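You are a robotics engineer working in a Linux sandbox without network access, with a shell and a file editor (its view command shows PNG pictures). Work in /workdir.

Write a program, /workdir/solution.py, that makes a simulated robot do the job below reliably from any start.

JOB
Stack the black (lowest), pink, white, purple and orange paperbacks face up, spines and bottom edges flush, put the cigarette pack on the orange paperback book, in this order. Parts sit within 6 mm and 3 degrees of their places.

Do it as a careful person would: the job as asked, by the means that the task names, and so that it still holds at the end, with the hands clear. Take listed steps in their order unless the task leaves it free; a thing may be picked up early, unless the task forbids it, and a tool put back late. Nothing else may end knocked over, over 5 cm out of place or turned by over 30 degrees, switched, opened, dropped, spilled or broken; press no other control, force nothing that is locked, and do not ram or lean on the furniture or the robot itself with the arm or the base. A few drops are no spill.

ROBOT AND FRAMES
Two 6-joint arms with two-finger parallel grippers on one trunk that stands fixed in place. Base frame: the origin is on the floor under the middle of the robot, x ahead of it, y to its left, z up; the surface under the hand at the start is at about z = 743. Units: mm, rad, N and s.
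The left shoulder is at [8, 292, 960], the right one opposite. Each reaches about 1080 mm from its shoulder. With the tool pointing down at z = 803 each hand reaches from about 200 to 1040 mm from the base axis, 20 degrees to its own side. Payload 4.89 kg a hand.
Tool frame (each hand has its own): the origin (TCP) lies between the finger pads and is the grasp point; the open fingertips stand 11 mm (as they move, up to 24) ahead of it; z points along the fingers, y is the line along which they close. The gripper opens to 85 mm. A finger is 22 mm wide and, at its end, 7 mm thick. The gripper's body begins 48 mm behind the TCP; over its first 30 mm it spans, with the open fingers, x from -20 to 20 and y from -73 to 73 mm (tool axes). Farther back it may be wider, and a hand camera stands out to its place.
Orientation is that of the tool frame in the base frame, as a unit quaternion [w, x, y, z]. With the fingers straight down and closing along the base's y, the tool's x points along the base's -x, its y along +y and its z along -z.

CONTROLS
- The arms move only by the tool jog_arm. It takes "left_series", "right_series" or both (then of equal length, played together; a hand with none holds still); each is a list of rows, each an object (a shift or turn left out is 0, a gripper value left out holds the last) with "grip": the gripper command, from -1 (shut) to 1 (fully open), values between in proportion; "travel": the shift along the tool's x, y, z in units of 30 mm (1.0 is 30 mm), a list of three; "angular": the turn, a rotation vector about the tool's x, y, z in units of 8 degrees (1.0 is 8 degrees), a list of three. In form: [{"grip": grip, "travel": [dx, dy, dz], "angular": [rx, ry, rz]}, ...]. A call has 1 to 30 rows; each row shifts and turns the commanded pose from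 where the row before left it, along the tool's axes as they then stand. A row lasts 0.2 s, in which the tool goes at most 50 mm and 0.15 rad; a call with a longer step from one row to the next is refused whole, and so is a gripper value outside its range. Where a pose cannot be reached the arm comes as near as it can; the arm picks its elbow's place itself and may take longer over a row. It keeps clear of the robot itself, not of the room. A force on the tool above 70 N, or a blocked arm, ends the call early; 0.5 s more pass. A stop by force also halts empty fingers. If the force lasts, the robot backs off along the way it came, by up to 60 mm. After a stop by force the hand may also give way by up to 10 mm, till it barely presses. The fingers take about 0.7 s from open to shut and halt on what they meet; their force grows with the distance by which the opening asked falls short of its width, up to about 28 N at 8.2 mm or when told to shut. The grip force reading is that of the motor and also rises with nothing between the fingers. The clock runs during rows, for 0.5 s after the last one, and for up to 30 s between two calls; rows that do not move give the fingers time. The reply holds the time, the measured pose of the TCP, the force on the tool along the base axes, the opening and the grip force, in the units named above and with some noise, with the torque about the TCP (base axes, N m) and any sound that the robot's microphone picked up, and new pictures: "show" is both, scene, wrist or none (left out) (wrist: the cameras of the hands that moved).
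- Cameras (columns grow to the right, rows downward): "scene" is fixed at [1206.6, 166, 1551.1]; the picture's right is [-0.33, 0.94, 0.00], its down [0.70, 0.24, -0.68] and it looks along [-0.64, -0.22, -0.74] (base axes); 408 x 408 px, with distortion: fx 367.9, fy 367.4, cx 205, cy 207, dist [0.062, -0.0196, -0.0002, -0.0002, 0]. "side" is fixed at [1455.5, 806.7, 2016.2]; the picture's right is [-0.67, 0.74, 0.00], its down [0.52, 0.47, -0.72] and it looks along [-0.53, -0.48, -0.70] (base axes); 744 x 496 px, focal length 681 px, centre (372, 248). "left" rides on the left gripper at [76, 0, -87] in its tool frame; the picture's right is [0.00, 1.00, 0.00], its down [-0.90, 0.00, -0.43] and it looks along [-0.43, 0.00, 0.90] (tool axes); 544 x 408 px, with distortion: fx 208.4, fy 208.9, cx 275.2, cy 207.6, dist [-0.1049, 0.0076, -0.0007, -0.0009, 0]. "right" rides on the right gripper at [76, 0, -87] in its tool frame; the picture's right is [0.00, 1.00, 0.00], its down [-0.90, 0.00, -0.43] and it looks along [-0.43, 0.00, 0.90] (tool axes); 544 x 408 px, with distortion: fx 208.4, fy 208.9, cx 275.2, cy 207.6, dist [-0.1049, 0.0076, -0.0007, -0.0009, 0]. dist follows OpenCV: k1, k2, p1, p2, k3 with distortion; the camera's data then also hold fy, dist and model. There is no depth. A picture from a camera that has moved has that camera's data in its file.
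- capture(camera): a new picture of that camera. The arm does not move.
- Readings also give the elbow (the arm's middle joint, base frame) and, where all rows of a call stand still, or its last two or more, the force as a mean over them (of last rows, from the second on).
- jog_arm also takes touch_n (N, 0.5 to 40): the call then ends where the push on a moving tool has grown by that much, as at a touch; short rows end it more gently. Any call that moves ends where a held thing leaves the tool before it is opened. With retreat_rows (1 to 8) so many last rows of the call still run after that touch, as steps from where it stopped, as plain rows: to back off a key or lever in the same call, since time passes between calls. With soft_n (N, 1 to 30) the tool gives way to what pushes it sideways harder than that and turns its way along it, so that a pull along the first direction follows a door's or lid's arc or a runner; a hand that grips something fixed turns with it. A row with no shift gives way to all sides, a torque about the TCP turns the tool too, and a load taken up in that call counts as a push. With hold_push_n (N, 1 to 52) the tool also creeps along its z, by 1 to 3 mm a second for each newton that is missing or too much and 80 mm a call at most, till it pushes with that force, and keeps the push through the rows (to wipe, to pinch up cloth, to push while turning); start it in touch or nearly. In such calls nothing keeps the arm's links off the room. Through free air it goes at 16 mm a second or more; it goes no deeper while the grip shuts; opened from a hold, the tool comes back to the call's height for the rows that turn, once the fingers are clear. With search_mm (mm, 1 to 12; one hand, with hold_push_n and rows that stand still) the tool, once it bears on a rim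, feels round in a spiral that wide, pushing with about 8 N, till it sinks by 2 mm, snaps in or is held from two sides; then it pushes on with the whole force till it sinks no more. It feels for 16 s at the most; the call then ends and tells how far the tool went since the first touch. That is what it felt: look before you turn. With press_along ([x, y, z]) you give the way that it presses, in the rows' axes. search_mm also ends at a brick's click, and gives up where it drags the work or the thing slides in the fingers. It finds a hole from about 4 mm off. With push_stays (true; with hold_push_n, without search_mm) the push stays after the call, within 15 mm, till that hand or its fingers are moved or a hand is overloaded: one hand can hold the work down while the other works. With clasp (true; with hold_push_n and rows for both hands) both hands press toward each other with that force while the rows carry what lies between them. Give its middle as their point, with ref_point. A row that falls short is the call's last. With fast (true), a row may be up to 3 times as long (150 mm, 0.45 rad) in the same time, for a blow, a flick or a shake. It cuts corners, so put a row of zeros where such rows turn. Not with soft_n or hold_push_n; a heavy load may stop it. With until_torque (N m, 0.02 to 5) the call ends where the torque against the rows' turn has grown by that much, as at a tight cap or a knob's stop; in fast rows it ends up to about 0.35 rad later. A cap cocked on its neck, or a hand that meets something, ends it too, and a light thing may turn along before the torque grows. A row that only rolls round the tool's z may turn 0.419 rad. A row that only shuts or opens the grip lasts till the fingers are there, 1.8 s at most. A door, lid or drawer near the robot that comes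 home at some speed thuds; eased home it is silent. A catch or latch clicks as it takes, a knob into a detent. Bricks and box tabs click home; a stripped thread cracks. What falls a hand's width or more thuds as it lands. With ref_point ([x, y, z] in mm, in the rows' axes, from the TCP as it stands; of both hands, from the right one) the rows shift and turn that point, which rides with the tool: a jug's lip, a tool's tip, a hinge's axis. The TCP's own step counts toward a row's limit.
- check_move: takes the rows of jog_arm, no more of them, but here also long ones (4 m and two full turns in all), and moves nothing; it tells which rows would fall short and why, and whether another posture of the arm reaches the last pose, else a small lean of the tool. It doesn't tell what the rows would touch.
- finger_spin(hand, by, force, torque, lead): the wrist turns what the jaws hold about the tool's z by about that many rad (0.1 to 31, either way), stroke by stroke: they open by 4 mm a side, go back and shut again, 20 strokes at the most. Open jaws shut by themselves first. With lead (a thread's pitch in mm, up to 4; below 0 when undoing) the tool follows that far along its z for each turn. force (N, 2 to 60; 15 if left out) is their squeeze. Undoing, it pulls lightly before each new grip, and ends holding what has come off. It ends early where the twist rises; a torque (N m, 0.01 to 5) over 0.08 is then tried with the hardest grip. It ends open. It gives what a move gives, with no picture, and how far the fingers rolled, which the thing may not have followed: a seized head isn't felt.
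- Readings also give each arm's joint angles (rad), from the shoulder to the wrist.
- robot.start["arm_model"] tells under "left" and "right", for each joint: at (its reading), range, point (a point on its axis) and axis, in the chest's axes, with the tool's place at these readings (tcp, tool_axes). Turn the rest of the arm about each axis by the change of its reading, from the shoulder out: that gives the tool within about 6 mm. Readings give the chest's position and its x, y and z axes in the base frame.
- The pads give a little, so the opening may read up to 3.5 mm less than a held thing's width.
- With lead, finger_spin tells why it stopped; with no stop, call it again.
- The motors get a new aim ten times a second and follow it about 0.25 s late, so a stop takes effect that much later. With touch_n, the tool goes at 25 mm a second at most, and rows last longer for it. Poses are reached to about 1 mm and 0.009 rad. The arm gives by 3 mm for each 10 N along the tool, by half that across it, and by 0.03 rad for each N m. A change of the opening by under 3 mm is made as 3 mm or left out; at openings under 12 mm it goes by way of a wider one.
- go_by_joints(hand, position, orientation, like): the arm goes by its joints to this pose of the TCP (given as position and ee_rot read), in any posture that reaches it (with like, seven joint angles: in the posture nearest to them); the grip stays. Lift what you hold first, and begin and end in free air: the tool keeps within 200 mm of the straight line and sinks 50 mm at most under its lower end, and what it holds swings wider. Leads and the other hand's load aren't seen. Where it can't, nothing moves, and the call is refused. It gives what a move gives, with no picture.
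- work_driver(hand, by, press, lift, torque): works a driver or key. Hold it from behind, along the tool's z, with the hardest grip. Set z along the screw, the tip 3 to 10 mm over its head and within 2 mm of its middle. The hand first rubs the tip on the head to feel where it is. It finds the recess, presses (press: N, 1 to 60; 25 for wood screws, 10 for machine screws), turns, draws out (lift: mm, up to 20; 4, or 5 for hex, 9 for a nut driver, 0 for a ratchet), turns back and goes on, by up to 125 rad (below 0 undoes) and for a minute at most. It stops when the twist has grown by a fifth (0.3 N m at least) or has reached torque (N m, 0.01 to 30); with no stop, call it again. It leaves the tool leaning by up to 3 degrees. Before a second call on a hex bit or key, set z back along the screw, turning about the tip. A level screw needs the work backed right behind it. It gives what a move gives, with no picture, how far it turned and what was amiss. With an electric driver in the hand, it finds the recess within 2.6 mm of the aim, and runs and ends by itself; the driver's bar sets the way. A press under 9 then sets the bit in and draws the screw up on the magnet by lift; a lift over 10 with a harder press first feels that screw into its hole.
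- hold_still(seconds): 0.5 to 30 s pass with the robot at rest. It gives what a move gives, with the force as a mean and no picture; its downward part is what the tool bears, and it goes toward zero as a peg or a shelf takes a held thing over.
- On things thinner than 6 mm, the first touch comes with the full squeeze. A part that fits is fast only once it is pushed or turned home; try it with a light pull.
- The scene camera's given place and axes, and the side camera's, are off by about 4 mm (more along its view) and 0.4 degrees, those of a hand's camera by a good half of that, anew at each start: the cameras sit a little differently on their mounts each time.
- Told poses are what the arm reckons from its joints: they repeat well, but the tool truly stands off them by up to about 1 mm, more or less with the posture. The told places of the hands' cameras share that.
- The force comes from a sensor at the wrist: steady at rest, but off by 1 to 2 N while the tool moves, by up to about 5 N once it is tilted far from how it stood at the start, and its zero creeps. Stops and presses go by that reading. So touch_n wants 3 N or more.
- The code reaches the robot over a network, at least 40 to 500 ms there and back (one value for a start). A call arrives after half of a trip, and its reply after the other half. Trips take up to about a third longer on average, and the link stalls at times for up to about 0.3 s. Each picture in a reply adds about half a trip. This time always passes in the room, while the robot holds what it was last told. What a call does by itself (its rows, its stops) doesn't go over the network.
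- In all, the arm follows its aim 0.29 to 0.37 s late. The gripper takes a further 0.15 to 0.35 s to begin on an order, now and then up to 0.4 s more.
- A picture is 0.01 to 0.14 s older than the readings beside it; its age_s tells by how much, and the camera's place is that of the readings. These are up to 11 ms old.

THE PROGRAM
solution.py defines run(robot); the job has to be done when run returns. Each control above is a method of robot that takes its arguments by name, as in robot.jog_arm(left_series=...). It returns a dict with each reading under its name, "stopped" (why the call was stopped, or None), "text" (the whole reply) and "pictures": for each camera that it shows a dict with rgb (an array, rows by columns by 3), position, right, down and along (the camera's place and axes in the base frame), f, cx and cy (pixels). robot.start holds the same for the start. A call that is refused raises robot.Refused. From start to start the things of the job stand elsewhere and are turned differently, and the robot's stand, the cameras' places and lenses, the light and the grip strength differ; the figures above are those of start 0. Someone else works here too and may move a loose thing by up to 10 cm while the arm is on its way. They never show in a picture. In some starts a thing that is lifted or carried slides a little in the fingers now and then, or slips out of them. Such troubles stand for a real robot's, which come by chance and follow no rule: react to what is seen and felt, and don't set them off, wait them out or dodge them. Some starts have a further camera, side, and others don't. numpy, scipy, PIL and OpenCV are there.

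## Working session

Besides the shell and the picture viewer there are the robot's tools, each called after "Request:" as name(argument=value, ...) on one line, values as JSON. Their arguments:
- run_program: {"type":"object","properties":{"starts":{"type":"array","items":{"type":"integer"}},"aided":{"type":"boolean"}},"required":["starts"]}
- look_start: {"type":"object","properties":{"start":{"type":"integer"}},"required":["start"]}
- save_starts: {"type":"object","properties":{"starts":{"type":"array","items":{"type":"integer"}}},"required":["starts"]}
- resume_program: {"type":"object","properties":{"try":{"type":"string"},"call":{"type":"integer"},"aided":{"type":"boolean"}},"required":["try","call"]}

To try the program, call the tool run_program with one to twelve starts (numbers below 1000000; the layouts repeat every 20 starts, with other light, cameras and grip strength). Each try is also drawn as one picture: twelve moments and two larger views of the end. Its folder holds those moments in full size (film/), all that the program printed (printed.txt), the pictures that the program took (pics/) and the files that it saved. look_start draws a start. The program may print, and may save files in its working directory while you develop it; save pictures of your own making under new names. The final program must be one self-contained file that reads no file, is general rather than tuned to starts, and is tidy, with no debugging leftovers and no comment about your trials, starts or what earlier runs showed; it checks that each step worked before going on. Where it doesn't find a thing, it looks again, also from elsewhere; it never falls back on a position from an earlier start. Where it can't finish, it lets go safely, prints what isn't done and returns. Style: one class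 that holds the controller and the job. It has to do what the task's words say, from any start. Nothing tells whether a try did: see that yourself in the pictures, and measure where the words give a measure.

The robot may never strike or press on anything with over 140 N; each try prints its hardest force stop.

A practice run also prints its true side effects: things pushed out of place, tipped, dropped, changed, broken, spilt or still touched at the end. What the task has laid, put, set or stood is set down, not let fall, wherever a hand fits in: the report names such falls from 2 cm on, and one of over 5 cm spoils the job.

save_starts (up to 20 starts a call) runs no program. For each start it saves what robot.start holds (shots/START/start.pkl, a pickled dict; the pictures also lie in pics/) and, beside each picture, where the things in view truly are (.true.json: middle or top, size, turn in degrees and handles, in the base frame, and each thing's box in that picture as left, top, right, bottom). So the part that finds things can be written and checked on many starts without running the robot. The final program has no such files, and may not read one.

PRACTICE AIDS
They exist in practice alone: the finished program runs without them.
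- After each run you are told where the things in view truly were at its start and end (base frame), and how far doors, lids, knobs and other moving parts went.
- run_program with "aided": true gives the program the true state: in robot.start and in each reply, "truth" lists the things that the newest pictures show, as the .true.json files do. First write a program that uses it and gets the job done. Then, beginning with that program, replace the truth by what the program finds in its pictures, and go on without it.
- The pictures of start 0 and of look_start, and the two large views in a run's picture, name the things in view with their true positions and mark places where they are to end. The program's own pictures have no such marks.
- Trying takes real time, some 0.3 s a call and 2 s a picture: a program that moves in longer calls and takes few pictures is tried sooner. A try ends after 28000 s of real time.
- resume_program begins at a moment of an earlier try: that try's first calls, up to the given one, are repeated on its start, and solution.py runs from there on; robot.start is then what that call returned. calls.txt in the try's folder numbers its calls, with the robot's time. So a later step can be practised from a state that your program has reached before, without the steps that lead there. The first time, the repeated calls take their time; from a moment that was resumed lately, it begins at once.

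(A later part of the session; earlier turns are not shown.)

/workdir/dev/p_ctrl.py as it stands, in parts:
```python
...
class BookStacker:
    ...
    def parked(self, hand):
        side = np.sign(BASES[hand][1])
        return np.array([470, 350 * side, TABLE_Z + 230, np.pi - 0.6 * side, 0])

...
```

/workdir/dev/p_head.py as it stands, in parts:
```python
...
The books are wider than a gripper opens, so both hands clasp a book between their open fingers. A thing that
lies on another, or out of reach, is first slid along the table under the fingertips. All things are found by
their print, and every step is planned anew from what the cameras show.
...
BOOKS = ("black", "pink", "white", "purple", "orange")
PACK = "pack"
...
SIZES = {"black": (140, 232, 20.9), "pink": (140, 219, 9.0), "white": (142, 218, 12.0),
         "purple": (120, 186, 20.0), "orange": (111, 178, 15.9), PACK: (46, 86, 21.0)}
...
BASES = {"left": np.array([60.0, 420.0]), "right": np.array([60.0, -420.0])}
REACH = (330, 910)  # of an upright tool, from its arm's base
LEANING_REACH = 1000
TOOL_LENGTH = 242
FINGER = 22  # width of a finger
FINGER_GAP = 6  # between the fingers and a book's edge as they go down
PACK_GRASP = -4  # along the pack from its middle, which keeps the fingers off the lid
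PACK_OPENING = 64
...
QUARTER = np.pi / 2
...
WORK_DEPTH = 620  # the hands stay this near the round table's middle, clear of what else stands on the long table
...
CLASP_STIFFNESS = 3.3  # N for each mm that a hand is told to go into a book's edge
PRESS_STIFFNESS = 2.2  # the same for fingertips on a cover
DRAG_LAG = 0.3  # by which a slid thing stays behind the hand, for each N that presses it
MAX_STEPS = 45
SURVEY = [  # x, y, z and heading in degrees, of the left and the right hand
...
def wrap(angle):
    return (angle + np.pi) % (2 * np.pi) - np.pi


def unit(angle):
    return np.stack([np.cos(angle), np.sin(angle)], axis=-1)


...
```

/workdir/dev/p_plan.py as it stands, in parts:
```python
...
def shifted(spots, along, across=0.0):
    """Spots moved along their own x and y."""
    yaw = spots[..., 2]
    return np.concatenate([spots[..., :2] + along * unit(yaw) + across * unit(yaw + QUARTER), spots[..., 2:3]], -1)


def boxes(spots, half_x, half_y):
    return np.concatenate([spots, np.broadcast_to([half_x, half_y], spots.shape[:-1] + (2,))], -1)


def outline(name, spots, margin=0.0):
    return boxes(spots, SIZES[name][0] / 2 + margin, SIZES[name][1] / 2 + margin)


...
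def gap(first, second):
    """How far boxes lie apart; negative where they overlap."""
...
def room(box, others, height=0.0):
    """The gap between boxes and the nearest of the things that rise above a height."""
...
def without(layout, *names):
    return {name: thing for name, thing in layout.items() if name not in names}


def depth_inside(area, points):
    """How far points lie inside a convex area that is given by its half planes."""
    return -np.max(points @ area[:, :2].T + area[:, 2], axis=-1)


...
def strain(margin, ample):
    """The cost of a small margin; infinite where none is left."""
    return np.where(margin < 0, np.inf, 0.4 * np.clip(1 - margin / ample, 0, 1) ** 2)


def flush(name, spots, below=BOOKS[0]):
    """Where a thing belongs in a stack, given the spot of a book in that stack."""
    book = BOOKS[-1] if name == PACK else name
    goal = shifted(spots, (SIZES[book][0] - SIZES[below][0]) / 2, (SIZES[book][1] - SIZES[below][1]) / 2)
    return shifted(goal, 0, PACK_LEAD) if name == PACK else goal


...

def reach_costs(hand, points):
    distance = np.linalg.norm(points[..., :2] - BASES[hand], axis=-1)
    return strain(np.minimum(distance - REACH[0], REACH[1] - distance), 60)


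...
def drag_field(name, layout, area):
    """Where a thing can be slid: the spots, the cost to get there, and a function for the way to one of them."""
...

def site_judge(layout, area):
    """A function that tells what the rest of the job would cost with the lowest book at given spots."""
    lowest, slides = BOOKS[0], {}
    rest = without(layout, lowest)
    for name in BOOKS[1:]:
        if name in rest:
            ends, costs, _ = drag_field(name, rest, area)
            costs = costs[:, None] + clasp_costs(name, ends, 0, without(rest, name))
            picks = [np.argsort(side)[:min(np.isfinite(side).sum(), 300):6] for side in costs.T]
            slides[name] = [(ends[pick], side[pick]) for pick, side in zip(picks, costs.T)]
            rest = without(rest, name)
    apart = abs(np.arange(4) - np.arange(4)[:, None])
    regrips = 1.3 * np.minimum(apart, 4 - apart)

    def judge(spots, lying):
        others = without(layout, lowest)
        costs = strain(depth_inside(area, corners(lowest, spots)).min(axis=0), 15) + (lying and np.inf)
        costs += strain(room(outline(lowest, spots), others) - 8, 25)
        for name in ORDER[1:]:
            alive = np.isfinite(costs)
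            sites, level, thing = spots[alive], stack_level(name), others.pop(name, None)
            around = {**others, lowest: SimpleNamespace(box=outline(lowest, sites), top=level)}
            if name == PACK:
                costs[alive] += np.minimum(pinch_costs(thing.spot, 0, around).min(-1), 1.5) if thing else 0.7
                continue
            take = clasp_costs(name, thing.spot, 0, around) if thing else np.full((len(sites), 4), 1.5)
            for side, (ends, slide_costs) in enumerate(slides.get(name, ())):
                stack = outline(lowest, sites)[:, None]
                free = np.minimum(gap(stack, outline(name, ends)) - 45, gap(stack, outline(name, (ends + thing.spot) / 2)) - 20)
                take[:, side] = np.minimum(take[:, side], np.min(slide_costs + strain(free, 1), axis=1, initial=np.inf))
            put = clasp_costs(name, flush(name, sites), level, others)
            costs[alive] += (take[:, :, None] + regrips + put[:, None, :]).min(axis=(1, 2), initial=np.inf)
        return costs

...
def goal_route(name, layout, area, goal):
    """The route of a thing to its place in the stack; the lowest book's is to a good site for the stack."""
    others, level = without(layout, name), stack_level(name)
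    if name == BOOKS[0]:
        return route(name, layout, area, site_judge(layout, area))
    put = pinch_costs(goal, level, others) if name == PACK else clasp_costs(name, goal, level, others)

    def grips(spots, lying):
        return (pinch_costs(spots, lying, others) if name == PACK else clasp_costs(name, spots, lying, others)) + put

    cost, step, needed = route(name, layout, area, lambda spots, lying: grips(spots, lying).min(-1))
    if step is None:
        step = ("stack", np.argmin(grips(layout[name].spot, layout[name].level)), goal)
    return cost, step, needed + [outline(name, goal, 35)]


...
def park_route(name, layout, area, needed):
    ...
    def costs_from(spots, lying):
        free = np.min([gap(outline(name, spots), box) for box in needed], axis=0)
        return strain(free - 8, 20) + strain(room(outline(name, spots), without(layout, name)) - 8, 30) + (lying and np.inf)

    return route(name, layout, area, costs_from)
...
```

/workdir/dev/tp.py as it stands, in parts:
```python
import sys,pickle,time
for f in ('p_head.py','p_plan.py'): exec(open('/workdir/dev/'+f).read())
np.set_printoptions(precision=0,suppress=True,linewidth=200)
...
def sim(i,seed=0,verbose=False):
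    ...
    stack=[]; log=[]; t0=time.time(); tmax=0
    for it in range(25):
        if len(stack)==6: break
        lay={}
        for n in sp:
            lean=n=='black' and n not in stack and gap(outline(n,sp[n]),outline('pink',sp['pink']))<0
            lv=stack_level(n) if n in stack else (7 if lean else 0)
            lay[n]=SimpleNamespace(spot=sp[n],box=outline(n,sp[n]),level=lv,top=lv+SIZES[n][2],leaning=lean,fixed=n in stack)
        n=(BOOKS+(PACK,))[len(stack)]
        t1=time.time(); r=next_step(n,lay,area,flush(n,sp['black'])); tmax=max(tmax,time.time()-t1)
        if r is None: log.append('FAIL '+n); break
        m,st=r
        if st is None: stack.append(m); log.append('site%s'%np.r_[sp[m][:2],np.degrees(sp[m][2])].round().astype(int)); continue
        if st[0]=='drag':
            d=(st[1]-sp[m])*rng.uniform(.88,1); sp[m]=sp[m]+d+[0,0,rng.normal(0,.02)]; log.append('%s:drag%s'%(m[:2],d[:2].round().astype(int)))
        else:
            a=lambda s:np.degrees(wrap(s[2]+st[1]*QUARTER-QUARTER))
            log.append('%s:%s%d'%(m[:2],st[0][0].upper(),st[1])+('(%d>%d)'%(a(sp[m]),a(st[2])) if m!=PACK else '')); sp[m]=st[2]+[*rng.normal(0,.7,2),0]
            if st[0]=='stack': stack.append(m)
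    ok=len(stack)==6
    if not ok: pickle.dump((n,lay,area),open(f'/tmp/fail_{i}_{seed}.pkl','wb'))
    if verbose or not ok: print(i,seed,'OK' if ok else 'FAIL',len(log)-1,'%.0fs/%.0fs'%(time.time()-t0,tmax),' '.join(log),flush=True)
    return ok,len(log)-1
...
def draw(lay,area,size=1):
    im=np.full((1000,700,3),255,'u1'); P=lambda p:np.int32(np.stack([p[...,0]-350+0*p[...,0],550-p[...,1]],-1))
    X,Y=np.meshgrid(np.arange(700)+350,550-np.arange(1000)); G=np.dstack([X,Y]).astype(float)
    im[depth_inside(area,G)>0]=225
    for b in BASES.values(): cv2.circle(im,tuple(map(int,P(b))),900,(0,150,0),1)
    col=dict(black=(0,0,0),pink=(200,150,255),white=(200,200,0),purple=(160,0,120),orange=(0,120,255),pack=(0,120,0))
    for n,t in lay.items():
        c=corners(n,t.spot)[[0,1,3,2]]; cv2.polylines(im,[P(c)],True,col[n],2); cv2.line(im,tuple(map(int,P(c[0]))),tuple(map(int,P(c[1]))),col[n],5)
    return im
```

View /workdir/start0/pics/000_side.png

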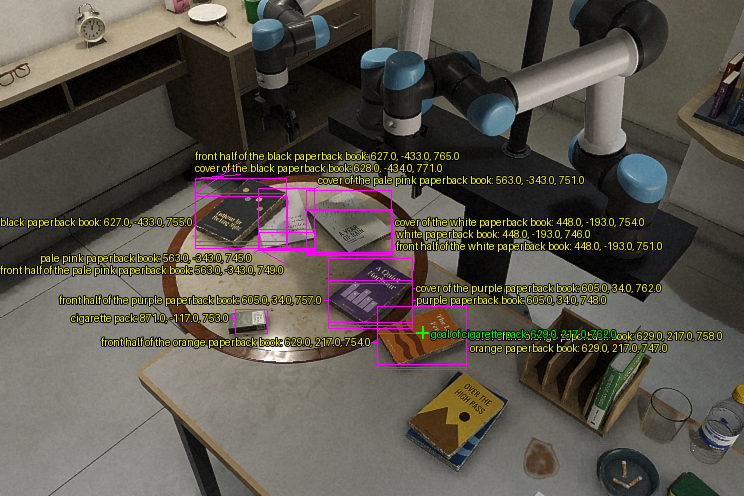

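```bash
cd /workdir/dev && cp p_plan.py p_plan_v2.py && cp p_ctrl.py p_ctrl_v2.py && python3 - <<'E'
s=open('p_plan.py').read()
a=s.index('def reach_costs'); b=s.index('def site_judge')
new='''def reach_costs(distance):
    return strain(np.minimum(distance - REACH[0], REACH[1] - distance), 60)


def from_base(hand, points):
    return np.linalg.norm(points[..., :2] - BASES[hand], axis=-1)


def crossing_costs(hand, points):
    """The cost of a lone hand's going over to the side where the other one is parked."""
    return strain(points[..., 1] * np.sign(BASES[hand][1]) + 170, 120)


def facing(name, spots, side, out=0.0):
    """Spots that look outward from the middle of one of a thing's four edges."""
    return shifted(spots + [0, 0, side * QUARTER], SIZES[name][side % 2] / 2 + out)


def finger_room(edges, opening, others, height):
    """The room for two fingers beside an edge, among the things that rise above a height."""
    depth = (FINGER + FINGER_GAP) / 2
    return np.minimum(*(room(boxes(shifted(edges, depth, across * (opening / 2 + 6.5)), depth, 8), others, height)
                        for across in (-1, 1)))


def clasp_costs(name, spots, level, others):
    """The cost of clasping a book at spots, for each of the four sides that the left hand may take."""
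    costs = []
    for side in range(4):
        limit = 80 if side % 2 else 74 - 0.09 * abs(spots[..., 1])  # degrees askew at which the arms near each other
        cost = strain(limit - np.degrees(abs(wrap(spots[..., 2] + (side - 1) * QUARTER))), 50)
        for hand, edges in zip(BASES, (facing(name, spots, side), facing(name, spots, side + 2))):
            free = np.min([finger_room(edges, 85, others, level + 0.2),
                           room(boxes(shifted(edges, 14), 26, 76), others, level + 30),
                           room(boxes(shifted(edges, 90), 25, 30), others, level + 75)], axis=0)
            cost = cost + reach_costs(from_base(hand, shifted(edges, 24))) + strain(free - 4, 15)
        costs.append(cost)
    return np.stack(costs, -1)


def pinch_costs(spots, level, others):
    """The cost of pinching the pack at spots, for each hand."""
    middle = shifted(spots, 0, PACK_GRASP)
    free = np.minimum(room(boxes(middle, PACK_OPENING / 2 + 14, FINGER / 2), others, level + 0.2),
                      room(boxes(middle, 76, 26), others, level + 30))
    return np.stack([reach_costs(from_base(hand, middle)) + crossing_costs(hand, middle) + strain(free - 4, 15)
                     for hand in BASES], -1)


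def grip_costs(name, spots, level, others):
    return pinch_costs(spots, level, others) if name == PACK else clasp_costs(name, spots, level, others)


def free_spots(name, others, area):
    """A grid of spots where a thing fits on the table."""
    grid = np.meshgrid(np.arange(380, 860, 20), np.arange(-400, 501, 20), np.radians(np.arange(0, 360, 15)))
    spots = np.stack(grid, -1).reshape(-1, 3)
    spots = spots[depth_inside(area, spots[:, :2]) > 90]
    return spots[room(outline(name, spots), others) > 10]


def push_opening(name, side):
    return min(SIZES[name][1 - side % 2] - 22, 85)


def push_posture(hand, edges):
    """Whether a hand behind an edge pushes toward its base, its lean, and its wrist's distance from the base."""
    toward = BASES[hand] - shifted(edges, 24)[..., :2]
    outward, aside = (np.sum(toward * unit(edges[..., 2] + angle), axis=-1) for angle in (0, QUARTER))
    short = -outward - np.sqrt(np.maximum((REACH[1] - 40) ** 2 - aside ** 2, 0))
    lean = np.arcsin(np.clip(short / TOOL_LENGTH, 0, 0.5)) * (outward < -400)
    return outward < 0, lean, np.hypot(aside, abs(outward) - TOOL_LENGTH * np.sin(lean))


def push_costs(name, spots, side, others):
    """The cost of pushing a thing at spots from one side, for each hand; the fingers may stand over thinner things."""
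    edges, costs = facing(name, spots, side), {}
    free = np.minimum(finger_room(edges, push_opening(name, side), others, SIZES[name][2] - PUSH_FACE),
                      room(boxes(shifted(edges, 14), 26, 76), others, 30))
    for hand in BASES:
        inward, lean, distance = push_posture(hand, edges)
        camera = boxes(shifted(edges, np.where(inward, -75, 90)[..., None]), 40, 30)
        around = np.minimum(free, np.where(lean > 0.1, room(camera, others, 24), room(camera, others, 75)))
        costs[hand] = reach_costs(distance) + crossing_costs(hand, edges) + strain(around - 4, 15)
    return costs


def sliding_room(name, spots, layout, area):
    """How much room a thing has on the table at spots; it may come as close to anything as it is now."""
    now = layout[name]
    spare = depth_inside(area, spots[:, :2]) - min(85, depth_inside(area, now.spot[:2]) - 4)
    for thing in without(layout, name).values():
        present = gap(now.box, thing.box)
        rides = present < -5 and now.leaning and not thing.fixed
        least = present - 30 if rides else min(18 if thing.fixed else 8, present - 1)
        spare = np.minimum(spare, gap(outline(name, spots), thing.box) - least)
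    return spare


def push_field(name, layout, area):
    """Where a thing can be pushed: the spots, the cost to get there, and a function for the way to one of them.

    The search runs over a grid with one layer for the thing at rest and one for each hand at each of its edges.
    """
    start, others, cell, span = layout[name].spot, without(layout, name), 10, 48
    steps = np.arange(-span, span + 1) * cell
    along, across = np.reshape(np.meshgrid(steps, steps, indexing="ij"), (2, -1, 1))
    spots, count = shifted(np.tile(start, (len(along), 1)), along, across), len(along)
    spare = sliding_room(name, spots, layout, area)
    fitting = np.flatnonzero((spare >= 0) & (np.maximum(abs(along), abs(across))[:, 0] <= steps[-1 - PUSH_ASKEW]))
    toll = (1 + np.clip(1 - spare / 20, 0, 1)) * cell / 400

    def strides(shift, parts):
        return np.rint(np.linspace(0, shift, parts + 1)[1:]).astype(int) @ [len(steps), 1]

    pushes, links = [None], []
    for side in range(4):
        for hand, costs in push_costs(name, spots[fitting], side, others).items():
            layer, cells = len(pushes) * count, fitting[np.isfinite(costs)]
            pushes.append((hand, side))
            allowed = np.isin(np.arange(count), cells)
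            links.append([1 + costs[np.isfinite(costs)], cells, cells + layer])
            links.append([1e-3 + costs[np.isfinite(costs)] / 2, cells + layer, cells])
            for length, askew in ((1, 0), (PUSH_ASKEW, 1), (PUSH_ASKEW, -1)):
                passed = strides(askew * unit((side + 1) * QUARTER) - length * unit(side * QUARTER), length)
                tails = cells[allowed[cells[:, None] + passed].all(axis=1)]
                links.append([(length + abs(askew) / 2) * toll[tails], tails + layer, tails + layer + passed[-1]])
    weights, tails, heads = np.hstack(links)
    graph = coo_matrix((weights, (tails.astype(int), heads.astype(int))), shape=(len(pushes) * count,) * 2)
    totals, parents = dijkstra(graph, indices=count // 2, return_predecessors=True)
    landed = room(outline(name, spots), others) > (20 if layout[name].leaning else 8)
    goals = np.flatnonzero(np.isfinite(totals[:count]) & (np.hypot(along, across)[:, 0] > 15) & landed)

    def way_to(goal):
        """The way's spots, and its first straight push."""
        way = [goals[goal]]
        while way[0] != count // 2:
            way.insert(0, parents[way[0]])
        layers, cells = np.divmod(way, count)
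        first = cells[2:np.flatnonzero(layers == 0)[1]]
        ends = [end for end in first if np.hypot(along[end], across[end]) < LONGEST_PUSH
                and spare[count // 2 + strides(np.append(along[end], across[end]) / cell, 30)].min() > -3]
        return spots[cells], ("push", pushes[layers[1]], spots[ends[-1] if ends else first[0]])

    return spots[goals], totals[goals], way_to


def route(name, layout, area, costs_from):
    """The cheapest way, by pushes or carries or both, to a spot from which costs_from(spots, level) is low.

    Gives the cost, the first step (None to stay) and the boxes that the way needs free.
    """
    thing, others = layout[name], without(layout, name)
    plans = [(np.inf, None, [])]
    places = free_spots(name, others, area)
    costs = grip_costs(name, places, 0, others)
    usable = np.isfinite(costs).any(axis=1)
    places, costs = places[usable], costs[usable]
    put_costs, put_spots = np.full(costs.shape[1], np.inf), np.zeros((costs.shape[1], 3))
    if len(places):
        carry = costs + 1.2 + np.linalg.norm(places[:, :2] - thing.spot[:2], axis=1)[:, None] / 1500
        carry += 0.05 * abs(wrap(places[:, 2:] - thing.spot[2]))
        onward = costs_from(places, 0)
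        onward = np.minimum(onward, (costs + (carry + onward[:, None]).min(axis=0)).min(axis=1))
        costs = carry + onward[:, None]
        put_costs, put_spots = costs.min(axis=0), places[costs.argmin(axis=0)]
    if not thing.leaning:
        plans.append((costs_from(thing.spot[None], thing.level)[0], None, [outline(name, thing.spot, 35)]))
        costs = grip_costs(name, thing.spot, thing.level, others) + put_costs
        grip = np.argmin(costs)
        plans.append((costs[grip], ("carry", grip, put_spots[grip]),
                      [outline(name, spot, 35) for spot in (thing.spot, put_spots[grip])]))
    if thing.leaning or thing.level == 0:
        ends, totals, way_to = push_field(name, layout, area)
        if len(ends):
            costs = np.column_stack([grip_costs(name, ends, 0, others) + put_costs, costs_from(ends, 0)])
            costs += totals[:, None]
            end, grip = np.unravel_index(np.argmin(costs), costs.shape)
            way, step = way_to(end)
            stops = [way[0], ends[end], *put_spots[grip:grip + 1]]
            plans.append((costs[end, grip], step,
                          [*outline(name, way, 5), *(outline(name, spot, 35) for spot in stops)]))
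    return min(plans, key=lambda plan: plan[0])


'''
s=s[:a]+new+s[b:]
s=s.replace("ends, costs, _ = drag_field(name, rest, area)","ends, costs, _ = push_field(name, rest, area)")
s=s.replace('''    put = pinch_costs(goal, level, others) if name == PACK else clasp_costs(name, goal, level, others)

    def grips(spots, lying):
        return (pinch_costs(spots, lying, others) if name == PACK else clasp_costs(name, spots, lying, others)) + put
''','''    put = grip_costs(name, goal, level, others)

    def grips(spots, lying):
        return grip_costs(name, spots, lying, others) + put
''')
s=s.replace('''        return strain(free - 8, 20) + strain(room(outline(name, spots), without(layout, name)) - 8, 30) + (lying and np.inf)
''','''        near = room(outline(name, spots), without(layout, name))
        ample = 120 if name == PACK else 30
        return strain(free - 8, ample) + strain(near - 8, ample) + (lying and np.inf)
''')
open('p_plan.py','w').write(s)

h=open('p_head.py').read()
h=h.replace("LEANING_REACH = 1000\n","")
h=h.replace('''PRESS_STIFFNESS = 2.2  # the same for fingertips on a cover
DRAG_LAG = 0.3  # by which a slid thing stays behind the hand, for each N that presses it
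''','''PUSH_FACE = 7  # the least height of an edge that pushing fingers need
PUSH_ASKEW = 5  # a push may go aside by one part in so many
LONGEST_PUSH = 260
''')
h=h.replace("is first slid along the table under the fingertips. All things are found by","is first pushed along the table by one of its edges. All things are found by")
open('p_head.py','w').write(h)

t=open('tp.py').read()
t=t.replace("""        if st[0]=='drag':
            d=(st[1]-sp[m])*rng.uniform(.88,1); sp[m]=sp[m]+d+[0,0,rng.normal(0,.02)]; log.append('%s:drag%s'%(m[:2],d[:2].round().astype(int)))""",
"""        if st[0]=='push':
            d=(st[2]-sp[m])+[*rng.normal(0,2,2),0]; sp[m]=sp[m]+d+[0,0,rng.normal(0,.01)]; log.append('%s:%s%d%s'%(m[:2],st[1][0][0],st[1][1],d[:2].round().astype(int)))""")
t=t.replace("        n=(BOOKS+(PACK,))[len(stack)]","        lay['wall']=SimpleNamespace(box=np.array([C[0],C[1]+WORK_DEPTH+500,0,1000,500]),level=0,top=np.inf,leaning=False,fixed=True)\n        n=(BOOKS+(PACK,))[len(stack)]")
t=t.replace("if m!=PACK else '')","if m!=PACK else str(st[2][:2].round().astype(int)))")
t=t.replace("    for n,t in lay.items():\n","    for n,t in without(lay,'wall').items():\n")
open('tp.py','w').write(t)
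E
nproc; export OMP_NUM_THREADS=1; for k in 0 1 2 3; do python3 tp.py 0 $(seq $k 4 19) > /tmp/tp$k.txt 2>&1 & done; wait; cat /tmp/tp?.txt | sort -n
```

```text
2
                          keepdims=keepdims, initial=initial, where=where)
                          keepdims=keepdims, initial=initial, where=where)
                          keepdims=keepdims, initial=initial, where=where)
                          keepdims=keepdims, initial=initial, where=where)
                      ~~~~~~~~~^^^^^^^^^^^^^^^^^^^^^^^^^^^^^^^^^
                      ~~~~~~~~~^^^^^^^^^^^^^^^^^^^^^^^^^^^^^^^^^
                      ~~~~~~~~~^^^^^^^^^^^^^^^^^^^^^^^^^^^^^^^^^
                      ~~~~~~~~~^^^^^^^^^^^^^^^^^^^^^^^^^^^^^^^^^
           ~~~~~~~~~~~~^^^^^^^^^^^^^^^^^^^^^^^^^^^^^^^^^^^^^
           ~~~~~~~~~~~~^^^^^^^^^^^^^^^^^^^^^^^^^^^^^^^^^^^^^
           ~~~~~~~~~~~~^^^^^^^^^^^^^^^^^^^^^^^^^^^^^^^^^^^^^
           ~~~~~~~~~~~~^^^^^^^^^^^^^^^^^^^^^^^^^^^^^^^^^^^^^
       ~~~^^^^^^^^^^^^^^^^^^^^^^^^^^^^^^^^^^^^^^^^^^^^^^^^^^^
       ~~~^^^^^^^^^^^^^^^^^^^^^^^^^^^^^^^^^^^^^^^^^^^^^^^^^^^
       ~~~^^^^^^^^^^^^^^^^^^^^^^^^^^^^^^^^^^^^^^^^^^^^^^^^^^^
       ~~~^^^^^^^^^^^^^^^^^^^^^^^^^^^^^^^^^^^^^^^^^^^^^^^^^^^
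    R=[sim(i,seed,True if seed==0 or sys.argv[2:] else False) for i in ids]; print(sum(r[0] for r in R),np.mean([r[1] for r in R]))
    R=[sim(i,seed,True if seed==0 or sys.argv[2:] else False) for i in ids]; print(sum(r[0] for r in R),np.mean([r[1] for r in R]))
    R=[sim(i,seed,True if seed==0 or sys.argv[2:] else False) for i in ids]; print(sum(r[0] for r in R),np.mean([r[1] for r in R]))
    R=[sim(i,seed,True if seed==0 or sys.argv[2:] else False) for i in ids]; print(sum(r[0] for r in R),np.mean([r[1] for r in R]))
    return _wrapreduction(a, np.minimum, 'min', axis, None, out,
    return _wrapreduction(a, np.minimum, 'min', axis, None, out,
    return _wrapreduction(a, np.minimum, 'min', axis, None, out,
    return _wrapreduction(a, np.minimum, 'min', axis, None, out,
    return ufunc.reduce(obj, axis, dtype, out, **passkwargs)
    return ufunc.reduce(obj, axis, dtype, out, **passkwargs)
    return ufunc.reduce(obj, axis, dtype, out, **passkwargs)
    return ufunc.reduce(obj, axis, dtype, out, **passkwargs)
    t1=time.time(); r=next_step(n,lay,area,flush(n,sp['black'])); tmax=max(tmax,time.time()-t1)
    t1=time.time(); r=next_step(n,lay,area,flush(n,sp['black'])); tmax=max(tmax,time.time()-t1)
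    t1=time.time(); r=next_step(n,lay,area,flush(n,sp['black'])); tmax=max(tmax,time.time()-t1)
    t1=time.time(); r=next_step(n,lay,area,flush(n,sp['black'])); tmax=max(tmax,time.time()-t1)
  File "/workdir/dev/tp.py", line 25, in sim
  File "/workdir/dev/tp.py", line 25, in sim
  File "/workdir/dev/tp.py", line 25, in sim
  File "/workdir/dev/tp.py", line 25, in sim
  File "/workdir/dev/tp.py", line 41, in <module>
  File "/workdir/dev/tp.py", line 41, in <module>
  File "/workdir/dev/tp.py", line 41, in <module>
  File "/workdir/dev/tp.py", line 41, in <module>
  File "<string>", line 112, in clasp_costs
  File "<string>", line 112, in clasp_costs
  File "<string>", line 112, in clasp_costs
  File "<string>", line 112, in clasp_costs
  File "<string>", line 242, in route
  File "<string>", line 242, in route
  File "<string>", line 242, in route
  File "<string>", line 242, in route
  File "<string>", line 290, in judge
  File "<string>", line 290, in judge
  File "<string>", line 290, in judge
  File "<string>", line 290, in judge
  File "<string>", line 306, in goal_route
  File "<string>", line 306, in goal_route
  File "<string>", line 306, in goal_route
  File "<string>", line 306, in goal_route
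  File "<string>", line 341, in next_step
  File "<string>", line 341, in next_step
  File "<string>", line 341, in next_step
  File "<string>", line 341, in next_step
Traceback (most recent call last):
Traceback (most recent call last):
Traceback (most recent call last):
Traceback (most recent call last):
ValueError: setting an array element with a sequence. The requested array has an inhomogeneous shape after 1 dimensions. The detected shape was (3,) + inhomogeneous part.
ValueError: setting an array element with a sequence. The requested array has an inhomogeneous shape after 1 dimensions. The detected shape was (3,) + inhomogeneous part.
ValueError: setting an array element with a sequence. The requested array has an inhomogeneous shape after 1 dimensions. The detected shape was (3,) + inhomogeneous part.
ValueError: setting an array element with a sequence. The requested array has an inhomogeneous shape after 1 dimensions. The detected shape was (3,) + inhomogeneous part.
```

```bash
cd /workdir/dev && python3 - <<'E'
s=open('p_plan.py').read()
s=s.replace('''            free = np.min([finger_room(edges, 85, others, level + 0.2),
                           room(boxes(shifted(edges, 14), 26, 76), others, level + 30),
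                           room(boxes(shifted(edges, 90), 25, 30), others, level + 75)], axis=0)
''','''            free = np.minimum(room(boxes(shifted(edges, 14), 26, 76), others, level + 30),
                              room(boxes(shifted(edges, 90), 25, 30), others, level + 75))
            free = np.minimum(free, finger_room(edges, 85, others, level + 0.2))
''')
open('p_plan.py','w').write(s)
E
cat > tp2.sh <<'E'
export OMP_NUM_THREADS=1; for k in 0 1; do python3 tp.py $1 $(seq $k 2 19) > /tmp/tp$k.txt 2>&1 & done; wait; if grep -q Traceback /tmp/tp0.txt; then tail -8 /tmp/tp0.txt; else cat /tmp/tp[01].txt | sort -n; fi
E
bash tp2.sh 0
```

```text
0 0 OK 13 23s/4s pa:C1[460 -20] bl:r1[97 36] bl:r1[30  7] bl:r1[18  1] bl:r1[40  2] bl:r2[ -2 191] bl:C0(8>60) site[780 -80 150] pi:S3(-31>-29) wh:r0[ 49 -22] wh:S3(-12>-29) pu:S0(2>60) or:S0(-22>60) pa:S1[804 -66]
1 0 OK 10 18s/4s pa:C0[840 220] bl:r1[157  39] bl:C0(13>45) bl:C3(-45>44) site[741 -20 225] pi:S3(-26>44) wh:S3(-19>44) pu:S2(5>-45) or:l2[  0 -21] or:S2(2>-45) pa:S0[734   7]
2 0 FAIL 7 82s/14s bl:r1[191  93] pi:C3(-22>-45) pi:C0(45>15) pa:C0[840 280] pu:C0(-12>-14) pa:C0[800 300] pu:C0(-14>45) FAIL black
3 0 OK 10 20s/5s pa:C0[840 260] bl:r1[121  22] bl:r1[31  3] pi:r3[-86 -75] bl:C0(1>45) site[720  -2 135] pi:S3(-39>-45) wh:S3(-29>-45) pu:S0(0>45) or:S3(-54>-45) pa:S0[747   5]
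4 0 OK 15 23s/4s pu:C1(-4>-45) bl:r1[62  8] bl:r1[31  1] bl:r1[69  5] pi:C3(-42>-29) bl:r2[-12 218] site[ 744 -151   87] pi:S0(60>-2) wh:r0[ 60 -12] wh:C3(-23>-45) wh:S0(45>-2) pu:C1(-45>45) pu:S0(-45>-2) or:l0[ -6 -21] or:S0(-18>-2) pa:S1[ 767 -167]
5 0 OK 13 24s/4s pa:C0[840 260] bl:r1[81 14] bl:r1[50 15] bl:r1[19 -1] pi:C3(-36>-29) bl:r3[-182   18] site[ 659 -247   92] pi:S0(60>2) wh:S0(62>2) pu:S0(-14>2) or:l0[-22 -87] or:S0(-6>2) pa:C0[760  60] pa:S1[ 683 -260]
6 0 FAIL 1 9s/6s bl:r1[209  37] FAIL black
7 0 OK 14 25s/4s pa:C0[840 280] bl:r1[82 -1] bl:r1[52  5] bl:r1[ 9 -4] bl:r2[ 4 25] bl:r2[ 26 196] bl:r2[ 5 40] site[835  25  82] pi:S0(42>-7) wh:S0(67>-7) pu:S0(4>-7) or:l2[-72 -76] or:C3(34>-45) or:S0(45>-7) pa:S0[857   8]
7 9.4
8 0 OK 9 13s/4s pa:C0[740 260] bl:r1[157 113] bl:C0(26>45) site[760   1 135] pi:S3(-13>-45) wh:S3(-22>-45) pu:S0(-3>45) or:l3[ -1 -42] or:S3(-1>-45) pa:S0[787   8]
8 10.5
9 0 OK 15 22s/4s pa:C0[840 220] bl:r1[86 33] bl:r1[30 10] bl:r1[18  3] pi:r3[ -73 -114] bl:r2[-95 191] bl:C0(14>60) site[ 780 -100  150] pi:r2[-57  39] pi:S3(-24>-29) wh:S3(-31>-29) pu:S0(12>60) or:l0[ 65 -24] or:l3[-13 -59] or:S3(-12>-29) pa:S0[804 -86]
10 0 OK 12 14s/4s pa:C0[840 200] bl:r1[152  25] bl:r2[ 49 211] bl:C0(-1>60) site[780 -61 150] pi:S3(-42>-29) wh:S3(-26>-29) pu:C1(-6>45) pu:S0(-45>60) or:l3[151 -28] or:C2(0>-29) or:S3(60>-29) pa:S0[804 -47]
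11 0 FAIL 6 47s/12s wh:r0[ 50 -11] wh:C3(-22>-14) bl:r3[-160   -5] bl:r2[-86 236] pi:C3(-29>-14) pu:C3(36>-14) FAIL black
12 0 OK 11 17s/5s pa:C1[440  20] bl:r1[177 122] bl:r2[-33  54] bl:C0(24>45) site[740 -61 135] pi:S3(-16>-45) wh:S3(-14>-45) pu:S0(-12>45) or:l2[153 -79] or:C1(-16>59) or:S0(-30>45) pa:S1[767 -54]
13 0 FAIL 6 26s/9s bl:r1[57 22] bl:r1[20  3] bl:r1[22  6] bl:r1[7 1] pu:C3(-3>-14) pa:l2[-27  98] FAIL black
14 0 OK 12 18s/4s pa:l3[-39   5] bl:r1[210  70] pi:C3(-29>-14) bl:r2[-66 168] bl:C0(10>45) site[ 680 -222  135] pi:S3(-14>-45) wh:S3(-19>-45) pu:C1(4>45) pu:S0(-45>45) or:l3[-48 -10] or:S0(-1>45) pa:S1[ 707 -215]
15 0 OK 14 20s/5s pu:l3[109  24] wh:C3(-24>-75) bl:r3[-172   -3] bl:r2[-93 223] bl:C3(-77>-29) site[ 560 -102  150] pi:S3(-27>-29) wh:S3(-75>-29) pu:l1[-130  -25] pu:C2(2>-29) pu:S3(60>-29) or:l3[ -4 -39] or:S3(-8>-29) pa:l3[-59  53] pa:S0[585 -88]
16 0 FAIL 5 29s/13s pa:C0[820 140] bl:r1[101  20] bl:r1[31  2] bl:r1[19 -2] pi:r3[-105  -99] FAIL black
17 0 OK 9 11s/3s bl:r1[195  60] bl:r2[ 1 80] bl:C0(6>60) site[ 781 -119  150] pi:S3(-34>-29) wh:S3(-21>-29) pu:S0(4>60) or:C2(-2>-29) or:S3(60>-29) pa:S1[ 805 -106]
18 0 OK 9 13s/4s bl:r1[149  65] pi:C3(-26>14) bl:r2[-87 198] site[731 -19 104] pi:S3(14>-76) wh:S0(67>13) pu:S0(-9>13) or:C1(-67>59) or:S0(-30>13) pa:S0[757 -28]
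19 0 OK 8 9s/4s bl:r1[194  64] bl:C0(7>0) site[780 -60  90] pi:S0(57>0) wh:S0(73>0) pu:S0(12>0) or:l0[-26 -80] or:S0(-19>0) pa:S1[804 -75]
```

```bash
cd /workdir/dev && python3 - <<'E'
s=open('p_plan.py').read()
a=s.index('    def way_to(goal):'); b=s.index('    return spots[goals], totals[goals], way_to')
s=s[:a]+'''    def way_to(goal):
        """The way's spots, and its first push with the spots where that bends and ends."""
        way = [goals[goal]]
        while way[0] != count // 2:
            way.insert(0, parents[way[0]])
        layers, cells = np.divmod(way, count)
        ahead, bends = cells[2:np.flatnonzero(layers == 0)[1]], [count // 2]
        while len(ahead):
            lines = [bends[-1] + strides(np.append(along[end] - along[bends[-1]], across[end] - across[bends[-1]]) / cell, 30)
                     for end in ahead]
            farthest = max([i for i, line in enumerate(lines) if spare[line].min() > min(spare[ahead].min(), 8) - 3], default=0)
            bends.append(ahead[farthest])
            ahead = ahead[farthest + 1:]
        return spots[cells], ("push", pushes[layers[1]], spots[bends[1:]])

'''+s[b:]
s=s.replace("min(85, depth_inside(area, now.spot[:2]) - 4)","min(60, depth_inside(area, now.spot[:2]) - 4)")
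open('p_plan.py','w').write(s)
h=open('p_head.py').read().replace("LONGEST_PUSH = 260\n",""); open('p_head.py','w').write(h)
t=open('tp.py').read()
t=t.replace("d=(st[2]-sp[m])+","d=(st[2][-1]-sp[m])+").replace("log.append('%s:%s%d%s'%(m[:2],st[1][0][0],st[1][1],d[:2].round().astype(int)))","log.append('%s:%s%d%s'%(m[:2],st[1][0][0],st[1][1],d[:2].round().astype(int))+'~'*(len(st[2])-1))")
open('tp.py','w').write(t)
E
bash tp2.sh 0
```

```text
0 0 OK 13 32s/6s pa:C1[460 -20] bl:r1[97 36] bl:r1[30  7] bl:r1[18  1] bl:r1[49  3]~ bl:r2[-29 237]~ bl:C0(8>60) site[780 -80 150] pi:S3(-31>-29) wh:r0[ 49 -22] wh:S3(-12>-29) pu:S0(2>60) or:S0(-22>60) pa:S1[804 -66]
1 0 OK 10 22s/5s pa:C0[840 220] bl:r1[157  39] bl:C0(13>45) bl:C3(-45>44) site[741 -20 225] pi:S3(-26>44) wh:S3(-19>44) pu:S2(5>-45) or:l2[  0 -21]~ or:S2(2>-45) pa:S0[734   7]
2 0 FAIL 2 14s/9s pa:C0[840 280] bl:r1[204  56] FAIL black
3 0 OK 10 23s/5s pa:C0[840 260] bl:r1[121  22] bl:r1[21  3] bl:r1[19 -2] bl:C0(0>45) site[740  78 135] pi:S3(-39>-45) wh:S3(-29>-45) pu:S0(0>45) or:S3(-54>-45) pa:S0[767  85]
4 0 OK 15 27s/4s pu:C1(-4>-45) bl:r1[62  8] bl:r1[31  1] bl:r1[79  5] bl:r1[40 -6] bl:r2[ -4 209]~ bl:C0(-2>45) site[680  40 135] pi:S3(-42>-45) wh:r0[ 62 -16] wh:S3(-22>-45) pu:C2(44>-45) pu:S3(44>-45) or:l0[ -8 -19]~ or:S0(-18>45) pa:S0[707  47]
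5 0 FAIL 12 20s/4s pa:C0[840 260] bl:r1[71  4] bl:r1[50 15] bl:r1[19 -1] bl:r1[50  8] bl:r2[-26 278]~ site[855  10  92] pi:S0(53>2) wh:S0(62>2) pu:S0(-14>2) or:l0[-20 -86]~ or:S0(-6>2) FAIL pack
6 0 FAIL 9 13s/3s bl:r1[200  -3] pi:r3[ -64 -116]~ bl:r2[-46 220] bl:C0(1>15) site[819 -60 105] pu:l1[329  61]~~ pi:C3(-37>-75) pi:S0(15>15) wh:S0(63>15) FAIL purple
6 8.6
7 0 OK 18 37s/4s pa:C0[840 280] bl:r1[82 -1] bl:r1[30 -2] bl:r1[18 -5] bl:r1[30 -9] bl:r2[-1  8] bl:r1[ 9 -1] bl:r2[ 1 13] bl:r1[20 -1] bl:r2[ 29 206]~~ bl:C0(-8>-14) site[820  19  75] pi:S0(42>-14) wh:S0(67>-14) pu:S0(4>-14) or:l2[-103  -95] or:C3(35>-45) or:S0(45>-14) pa:S0[840  -1]
8 0 OK 9 13s/4s pa:C0[740 260] bl:r1[157 113] bl:C0(26>45) site[760   1 135] pi:S3(-13>-45) wh:S3(-22>-45) pu:S0(-3>45) or:l3[ -1 -42] or:S3(-1>-45) pa:S0[787   8]
8 11.3
9 0 FAIL 2 16s/10s pa:C0[840 220] bl:r1[202  64] FAIL black
10 0 OK 12 20s/6s pa:C0[840 200] bl:r1[152  25] bl:r2[ 49 211] bl:C0(-1>60) site[780 -61 150] pi:S3(-42>-29) wh:S3(-26>-29) pu:C1(-6>45) pu:S0(-45>60) or:l3[151 -28] or:C2(0>-29) or:S3(60>-29) pa:S0[804 -47]
11 0 OK 15 30s/4s pa:C1[440  60] or:l2[19 10] or:l0[-77 -63] or:C1(29>-14) bl:r1[171  61] bl:r1[29  2] bl:r2[-31 207] bl:C0(8>29) site[541 240 120] pi:S3(-29>-60) wh:r0[51 -9] wh:S3(-22>-60) pu:S3(36>-60) or:C1(-14>45) or:S0(-45>29) pa:S0[569 239]
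12 0 OK 11 16s/4s pa:C1[440  20] bl:r1[177 122] bl:r2[-33  54] bl:C0(24>45) site[740 -61 135] pi:S3(-16>-45) wh:S3(-14>-45) pu:S0(-12>45) or:l2[153 -79] or:C1(-16>59) or:S0(-30>45) pa:S1[767 -54]
13 0 FAIL 1 10s/7s bl:r1[199  73] FAIL black
14 0 OK 16 19s/4s pa:l3[-39   5] bl:r1[191  16] pi:r3[ -47 -108] bl:r2[-85 207] site[ 786 -167  101] or:l1[ 95 -24]~ pu:C1(4>-75) pi:r2[-18  11] pi:C3(-28>-60) pi:S0(29>11) wh:C3(-19>-45) wh:S0(45>11) pu:C1(-75>45) pu:S0(-45>11) or:l3[-60   4]~ or:S0(-2>11) pa:S1[ 812 -176]
15 0 FAIL 1 11s/8s bl:r1[194  51] FAIL black
16 0 OK 15 32s/5s pa:C0[820 140] bl:r1[101  20] bl:r1[31  2] bl:r1[19 -2] bl:r1[50 -5] bl:r2[  8 218]~ bl:C0(0>45) site[680 -20 135] pi:S3(-39>-45) wh:S0(49>45) pu:S0(-17>45) or:l3[51 -7] or:l1[-99 -27] or:C2(3>-29) or:S3(60>-45) pa:S0[707 -13]
17 0 OK 9 13s/4s bl:r1[195  60] bl:r2[ 1 80]~ bl:C0(6>60) site[ 781 -119  150] pi:S3(-34>-29) wh:S3(-21>-29) pu:S0(4>60) or:C2(-2>-29) or:S3(60>-29) pa:S1[ 805 -106]
18 0 OK 11 12s/4s bl:r1[149  65] bl:r1[39  8]~ bl:r2[-20 182]~ site[836 -27 103] pi:C3(-26>-60) pi:S0(29>13) wh:S0(67>13) pu:S0(-9>13) or:C1(-67>45) or:S0(-45>13) pa:C0[680  60] pa:S1[863 -36]
19 0 OK 8 8s/3s bl:r1[152  -2] bl:C0(7>0) site[780 -60  90] pi:S0(57>0) wh:S0(73>0) pu:S0(12>0) or:l0[-26 -80]~ or:S0(-19>0) pa:S1[804 -75]
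```

```bash
cd /workdir/dev && python3 - <<'E'
s=open('p_plan.py').read()
s=s.replace('''    toll = (1 + np.clip(1 - spare / 20, 0, 1)) * cell / 400
''','''    toll = (1 + np.clip(1 - spare / 20, 0, 1)) * cell / 400
    apart = room(outline(name, spots), others)
    riding, landed = apart < min(8, apart[count // 2] - 1) if not layout[name].leaning else apart < 8, apart > (16 if layout[name].leaning else 8)
''')
s=s.replace('''            layer, cells = len(pushes) * count, fitting[np.isfinite(costs)]
''','''            layer, cells, costs = len(pushes) * count, fitting[np.isfinite(costs)], costs[np.isfinite(costs)]
''')
s=s.replace('''            links.append([1 + costs[np.isfinite(costs)], cells, cells + layer])
            links.append([1e-3 + costs[np.isfinite(costs)] / 2, cells + layer, cells])
''','''            links.append([1 + costs, cells, cells + layer])
            links.append(np.array([1e-3 + costs / 2, cells + layer, cells])[:, landed[cells]])
''')
s=s.replace('''                tails = cells[allowed[cells[:, None] + passed].all(axis=1)]
''','''                tails = cells[allowed[cells[:, None] + passed].all(axis=1) & (riding[cells] | ~riding[cells + passed[-1]])]
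''')
s=s.replace('''    landed = room(outline(name, spots), others) > (20 if layout[name].leaning else 8)
    goals = np.flatnonzero(np.isfinite(totals[:count]) & (np.hypot(along, across)[:, 0] > 15) & landed)
''','''    goals = np.flatnonzero(np.isfinite(totals[:count]) & (np.hypot(along, across)[:, 0] > 15))
''')
s=s.replace('''                costs[alive] += np.minimum(pinch_costs(thing.spot, 0, around).min(-1), 1.5) if thing else 0.7
''','''                costs[alive] += np.minimum(pinch_costs(thing.spot, 0, around).min(-1), 1.5) if thing else 0.7
                costs[alive] += pinch_costs(flush(name, sites), level, {}).min(-1)
''')
s=s.replace('''        return strain(free - 8, ample) + strain(near - 8, ample) + (lying and np.inf)
''','''        remote = np.min([from_base(hand, spots) for hand in BASES], axis=0)
        return (strain(free - 8, ample) + strain(near - 8, ample) + strain(REACH[1] - remote, 100) + (lying and np.inf)
                + np.minimum(grip_costs(name, spots, 0, {}).min(-1), 1.5))
''')
open('p_plan.py','w').write(s)
E
bash tp2.sh 0
```

```text
0 0 OK 10 20s/6s pa:C1[460 -20] bl:r1[193  71] bl:r2[-21 212]~ bl:C0(9>60) site[780 -81 150] pi:S3(-31>-29) wh:r0[ 42 -21] wh:S3(-13>-29) pu:S0(2>60) or:S0(-22>60) pa:S1[804 -67]
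1 0 OK 10 25s/6s pa:C0[840 220] bl:r1[157  39] bl:C0(13>45) bl:C3(-45>44) site[741 -20 225] pi:S3(-26>44) wh:S3(-19>44) pu:S2(5>-45) or:l2[  0 -21]~ or:S2(2>-45) pa:S0[734   7]
2 0 OK 11 23s/5s pa:C0[840 280] pu:C0(-12>0) bl:r1[170  56] pi:C3(-22>-14) bl:r2[-159  273] site[740  87 109] pi:S3(-14>-71) wh:S3(-14>-71) pu:S0(0>18) or:l2[-58 -53] or:S3(35>-71) pa:S0[768  81]
3 0 OK 9 19s/5s pa:C0[840 260] bl:r1[201  44] bl:r2[  0 103] bl:C0(1>45) site[740  59 135] pi:S3(-39>-45) wh:S3(-29>-45) pu:S0(0>45) or:S3(-54>-45) pa:S0[767  66]
4 0 OK 12 23s/5s pu:C1(-4>-45) bl:r1[203  33] bl:r2[  8 182]~~ bl:C0(-1>45) site[680  39 135] pi:S3(-42>-45) wh:r0[ 54 -15] wh:S3(-23>-45) pu:C2(44>-45) pu:S3(44>-45) or:l0[ -3 -20]~ or:S0(-17>45) pa:S0[707  46]
5 0 OK 9 14s/5s pa:C0[840 260] bl:r1[199  51] bl:r2[-43 301]~~ site[847  58  93] pi:S0(53>3) wh:S0(62>3) pu:S0(-14>3) or:l0[-23 -90]~ or:S0(-7>3) pa:S0[871  45]
6 0 OK 12 12s/3s bl:r1[171 -24] pi:C3(-37>0) bl:r3[-201   34] site[ 723 -217   93] pi:C3(0>-45) pi:S0(45>2) wh:S0(63>2) pu:S0(0>2) or:l1[ -63 -205] or:C1(-5>45) or:S0(-45>2) pa:l0[-169 -104] pa:S1[ 748 -230]
7 0 OK 11 17s/5s pa:C0[840 280] bl:r1[205  12] bl:r2[ 20 202]~ bl:C0(-7>-14) site[820  19  75] pi:S0(42>-14) wh:S0(67>-14) pu:S0(4>-14) or:l2[-104  -97] or:C3(35>-45) or:S0(45>-14) pa:S0[839  -1]
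7 7.7
8 0 OK 9 15s/4s pa:C0[740 260] bl:r1[148 109] bl:C0(26>45) site[760   1 135] pi:S3(-13>-45) wh:S3(-22>-45) pu:S0(-3>45) or:l3[ -1 -42] or:S3(-1>-45) pa:S0[787   8]
9 0 FAIL 1 11s/7s bl:r1[170  24] FAIL black
10 0 OK 11 21s/5s pu:C1(-6>-45) bl:r1[203  33] bl:r2[  7 152] bl:C0(-1>-45) site[600  19  45] pi:S0(47>-45) wh:S0(63>-45) pu:S1(-45>45) or:l3[149 -31] or:C2(0>30) or:S1(-59>45) pa:S1[606  -8]
10 10.9
11 0 OK 14 26s/4s pa:C1[440  60] or:l2[19 10] or:l0[-77 -63] or:C1(29>-14) bl:r1[189  74] bl:r2[-19 187]~ bl:C0(8>29) site[540 240 120] pi:S3(-29>-60) wh:r0[50 -8] wh:S3(-23>-60) pu:S3(36>-60) or:C1(-14>45) or:S0(-45>29) pa:S0[568 239]
12 0 OK 11 23s/7s pa:C1[440  20] bl:r1[168 118] bl:r2[-18  71]~ bl:C0(24>45) site[740 -61 135] pi:S3(-16>-45) wh:S3(-14>-45) pu:S0(-12>45) or:l2[153 -79] or:C1(-16>59) or:S0(-30>45) pa:S1[767 -54]
13 0 FAIL 3 26s/12s wh:r2[-37  34] wh:r1[ 73 200] pu:C3(-3>-14) FAIL black
14 0 OK 12 29s/6s pa:l3[-39   5] bl:r1[191  16] pi:C3(-29>-14) bl:r2[-83 205] bl:C0(10>45) site[ 680 -222  135] pi:S3(-14>-45) wh:S3(-19>-45) pu:C1(4>45) pu:S0(-45>45) or:l3[-48 -10] or:S0(-1>45) pa:S1[ 707 -215]
15 0 FAIL 3 37s/14s pu:l1[-160    4] wh:C3(-24>-29) pa:l3[-38  49] FAIL black
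16 0 OK 12 22s/6s pa:C0[820 140] bl:r1[191  30] bl:r2[ 12 183]~ bl:C0(0>45) site[680 -21 135] pi:S3(-39>-45) wh:S0(49>45) pu:S0(-17>45) or:l3[50 -6] or:l1[-96 -29] or:C2(6>-29) or:S3(60>-45) pa:S0[707 -14]
17 0 OK 9 18s/6s bl:r1[195  60] bl:r2[ 1 80]~ bl:C0(6>60) site[ 781 -119  150] pi:S3(-34>-29) wh:S3(-21>-29) pu:S0(4>60) or:C2(-2>-29) or:S3(60>-29) pa:S1[ 805 -106]
18 0 OK 9 17s/6s bl:r1[186  84] bl:r2[-23  96] bl:C0(13>-30) site[781 -19  60] pi:C3(-26>-60) pi:S0(29>-30) wh:S0(67>-30) pu:S0(-9>-30) or:S1(-67>59) pa:S0[794 -44]
19 0 OK 8 12s/5s bl:r1[142  -3] bl:C0(7>0) site[780 -60  90] pi:S0(57>0) wh:S0(73>0) pu:S0(12>0) or:l0[-26 -80]~ or:S0(-19>0) pa:S1[804 -75]
```

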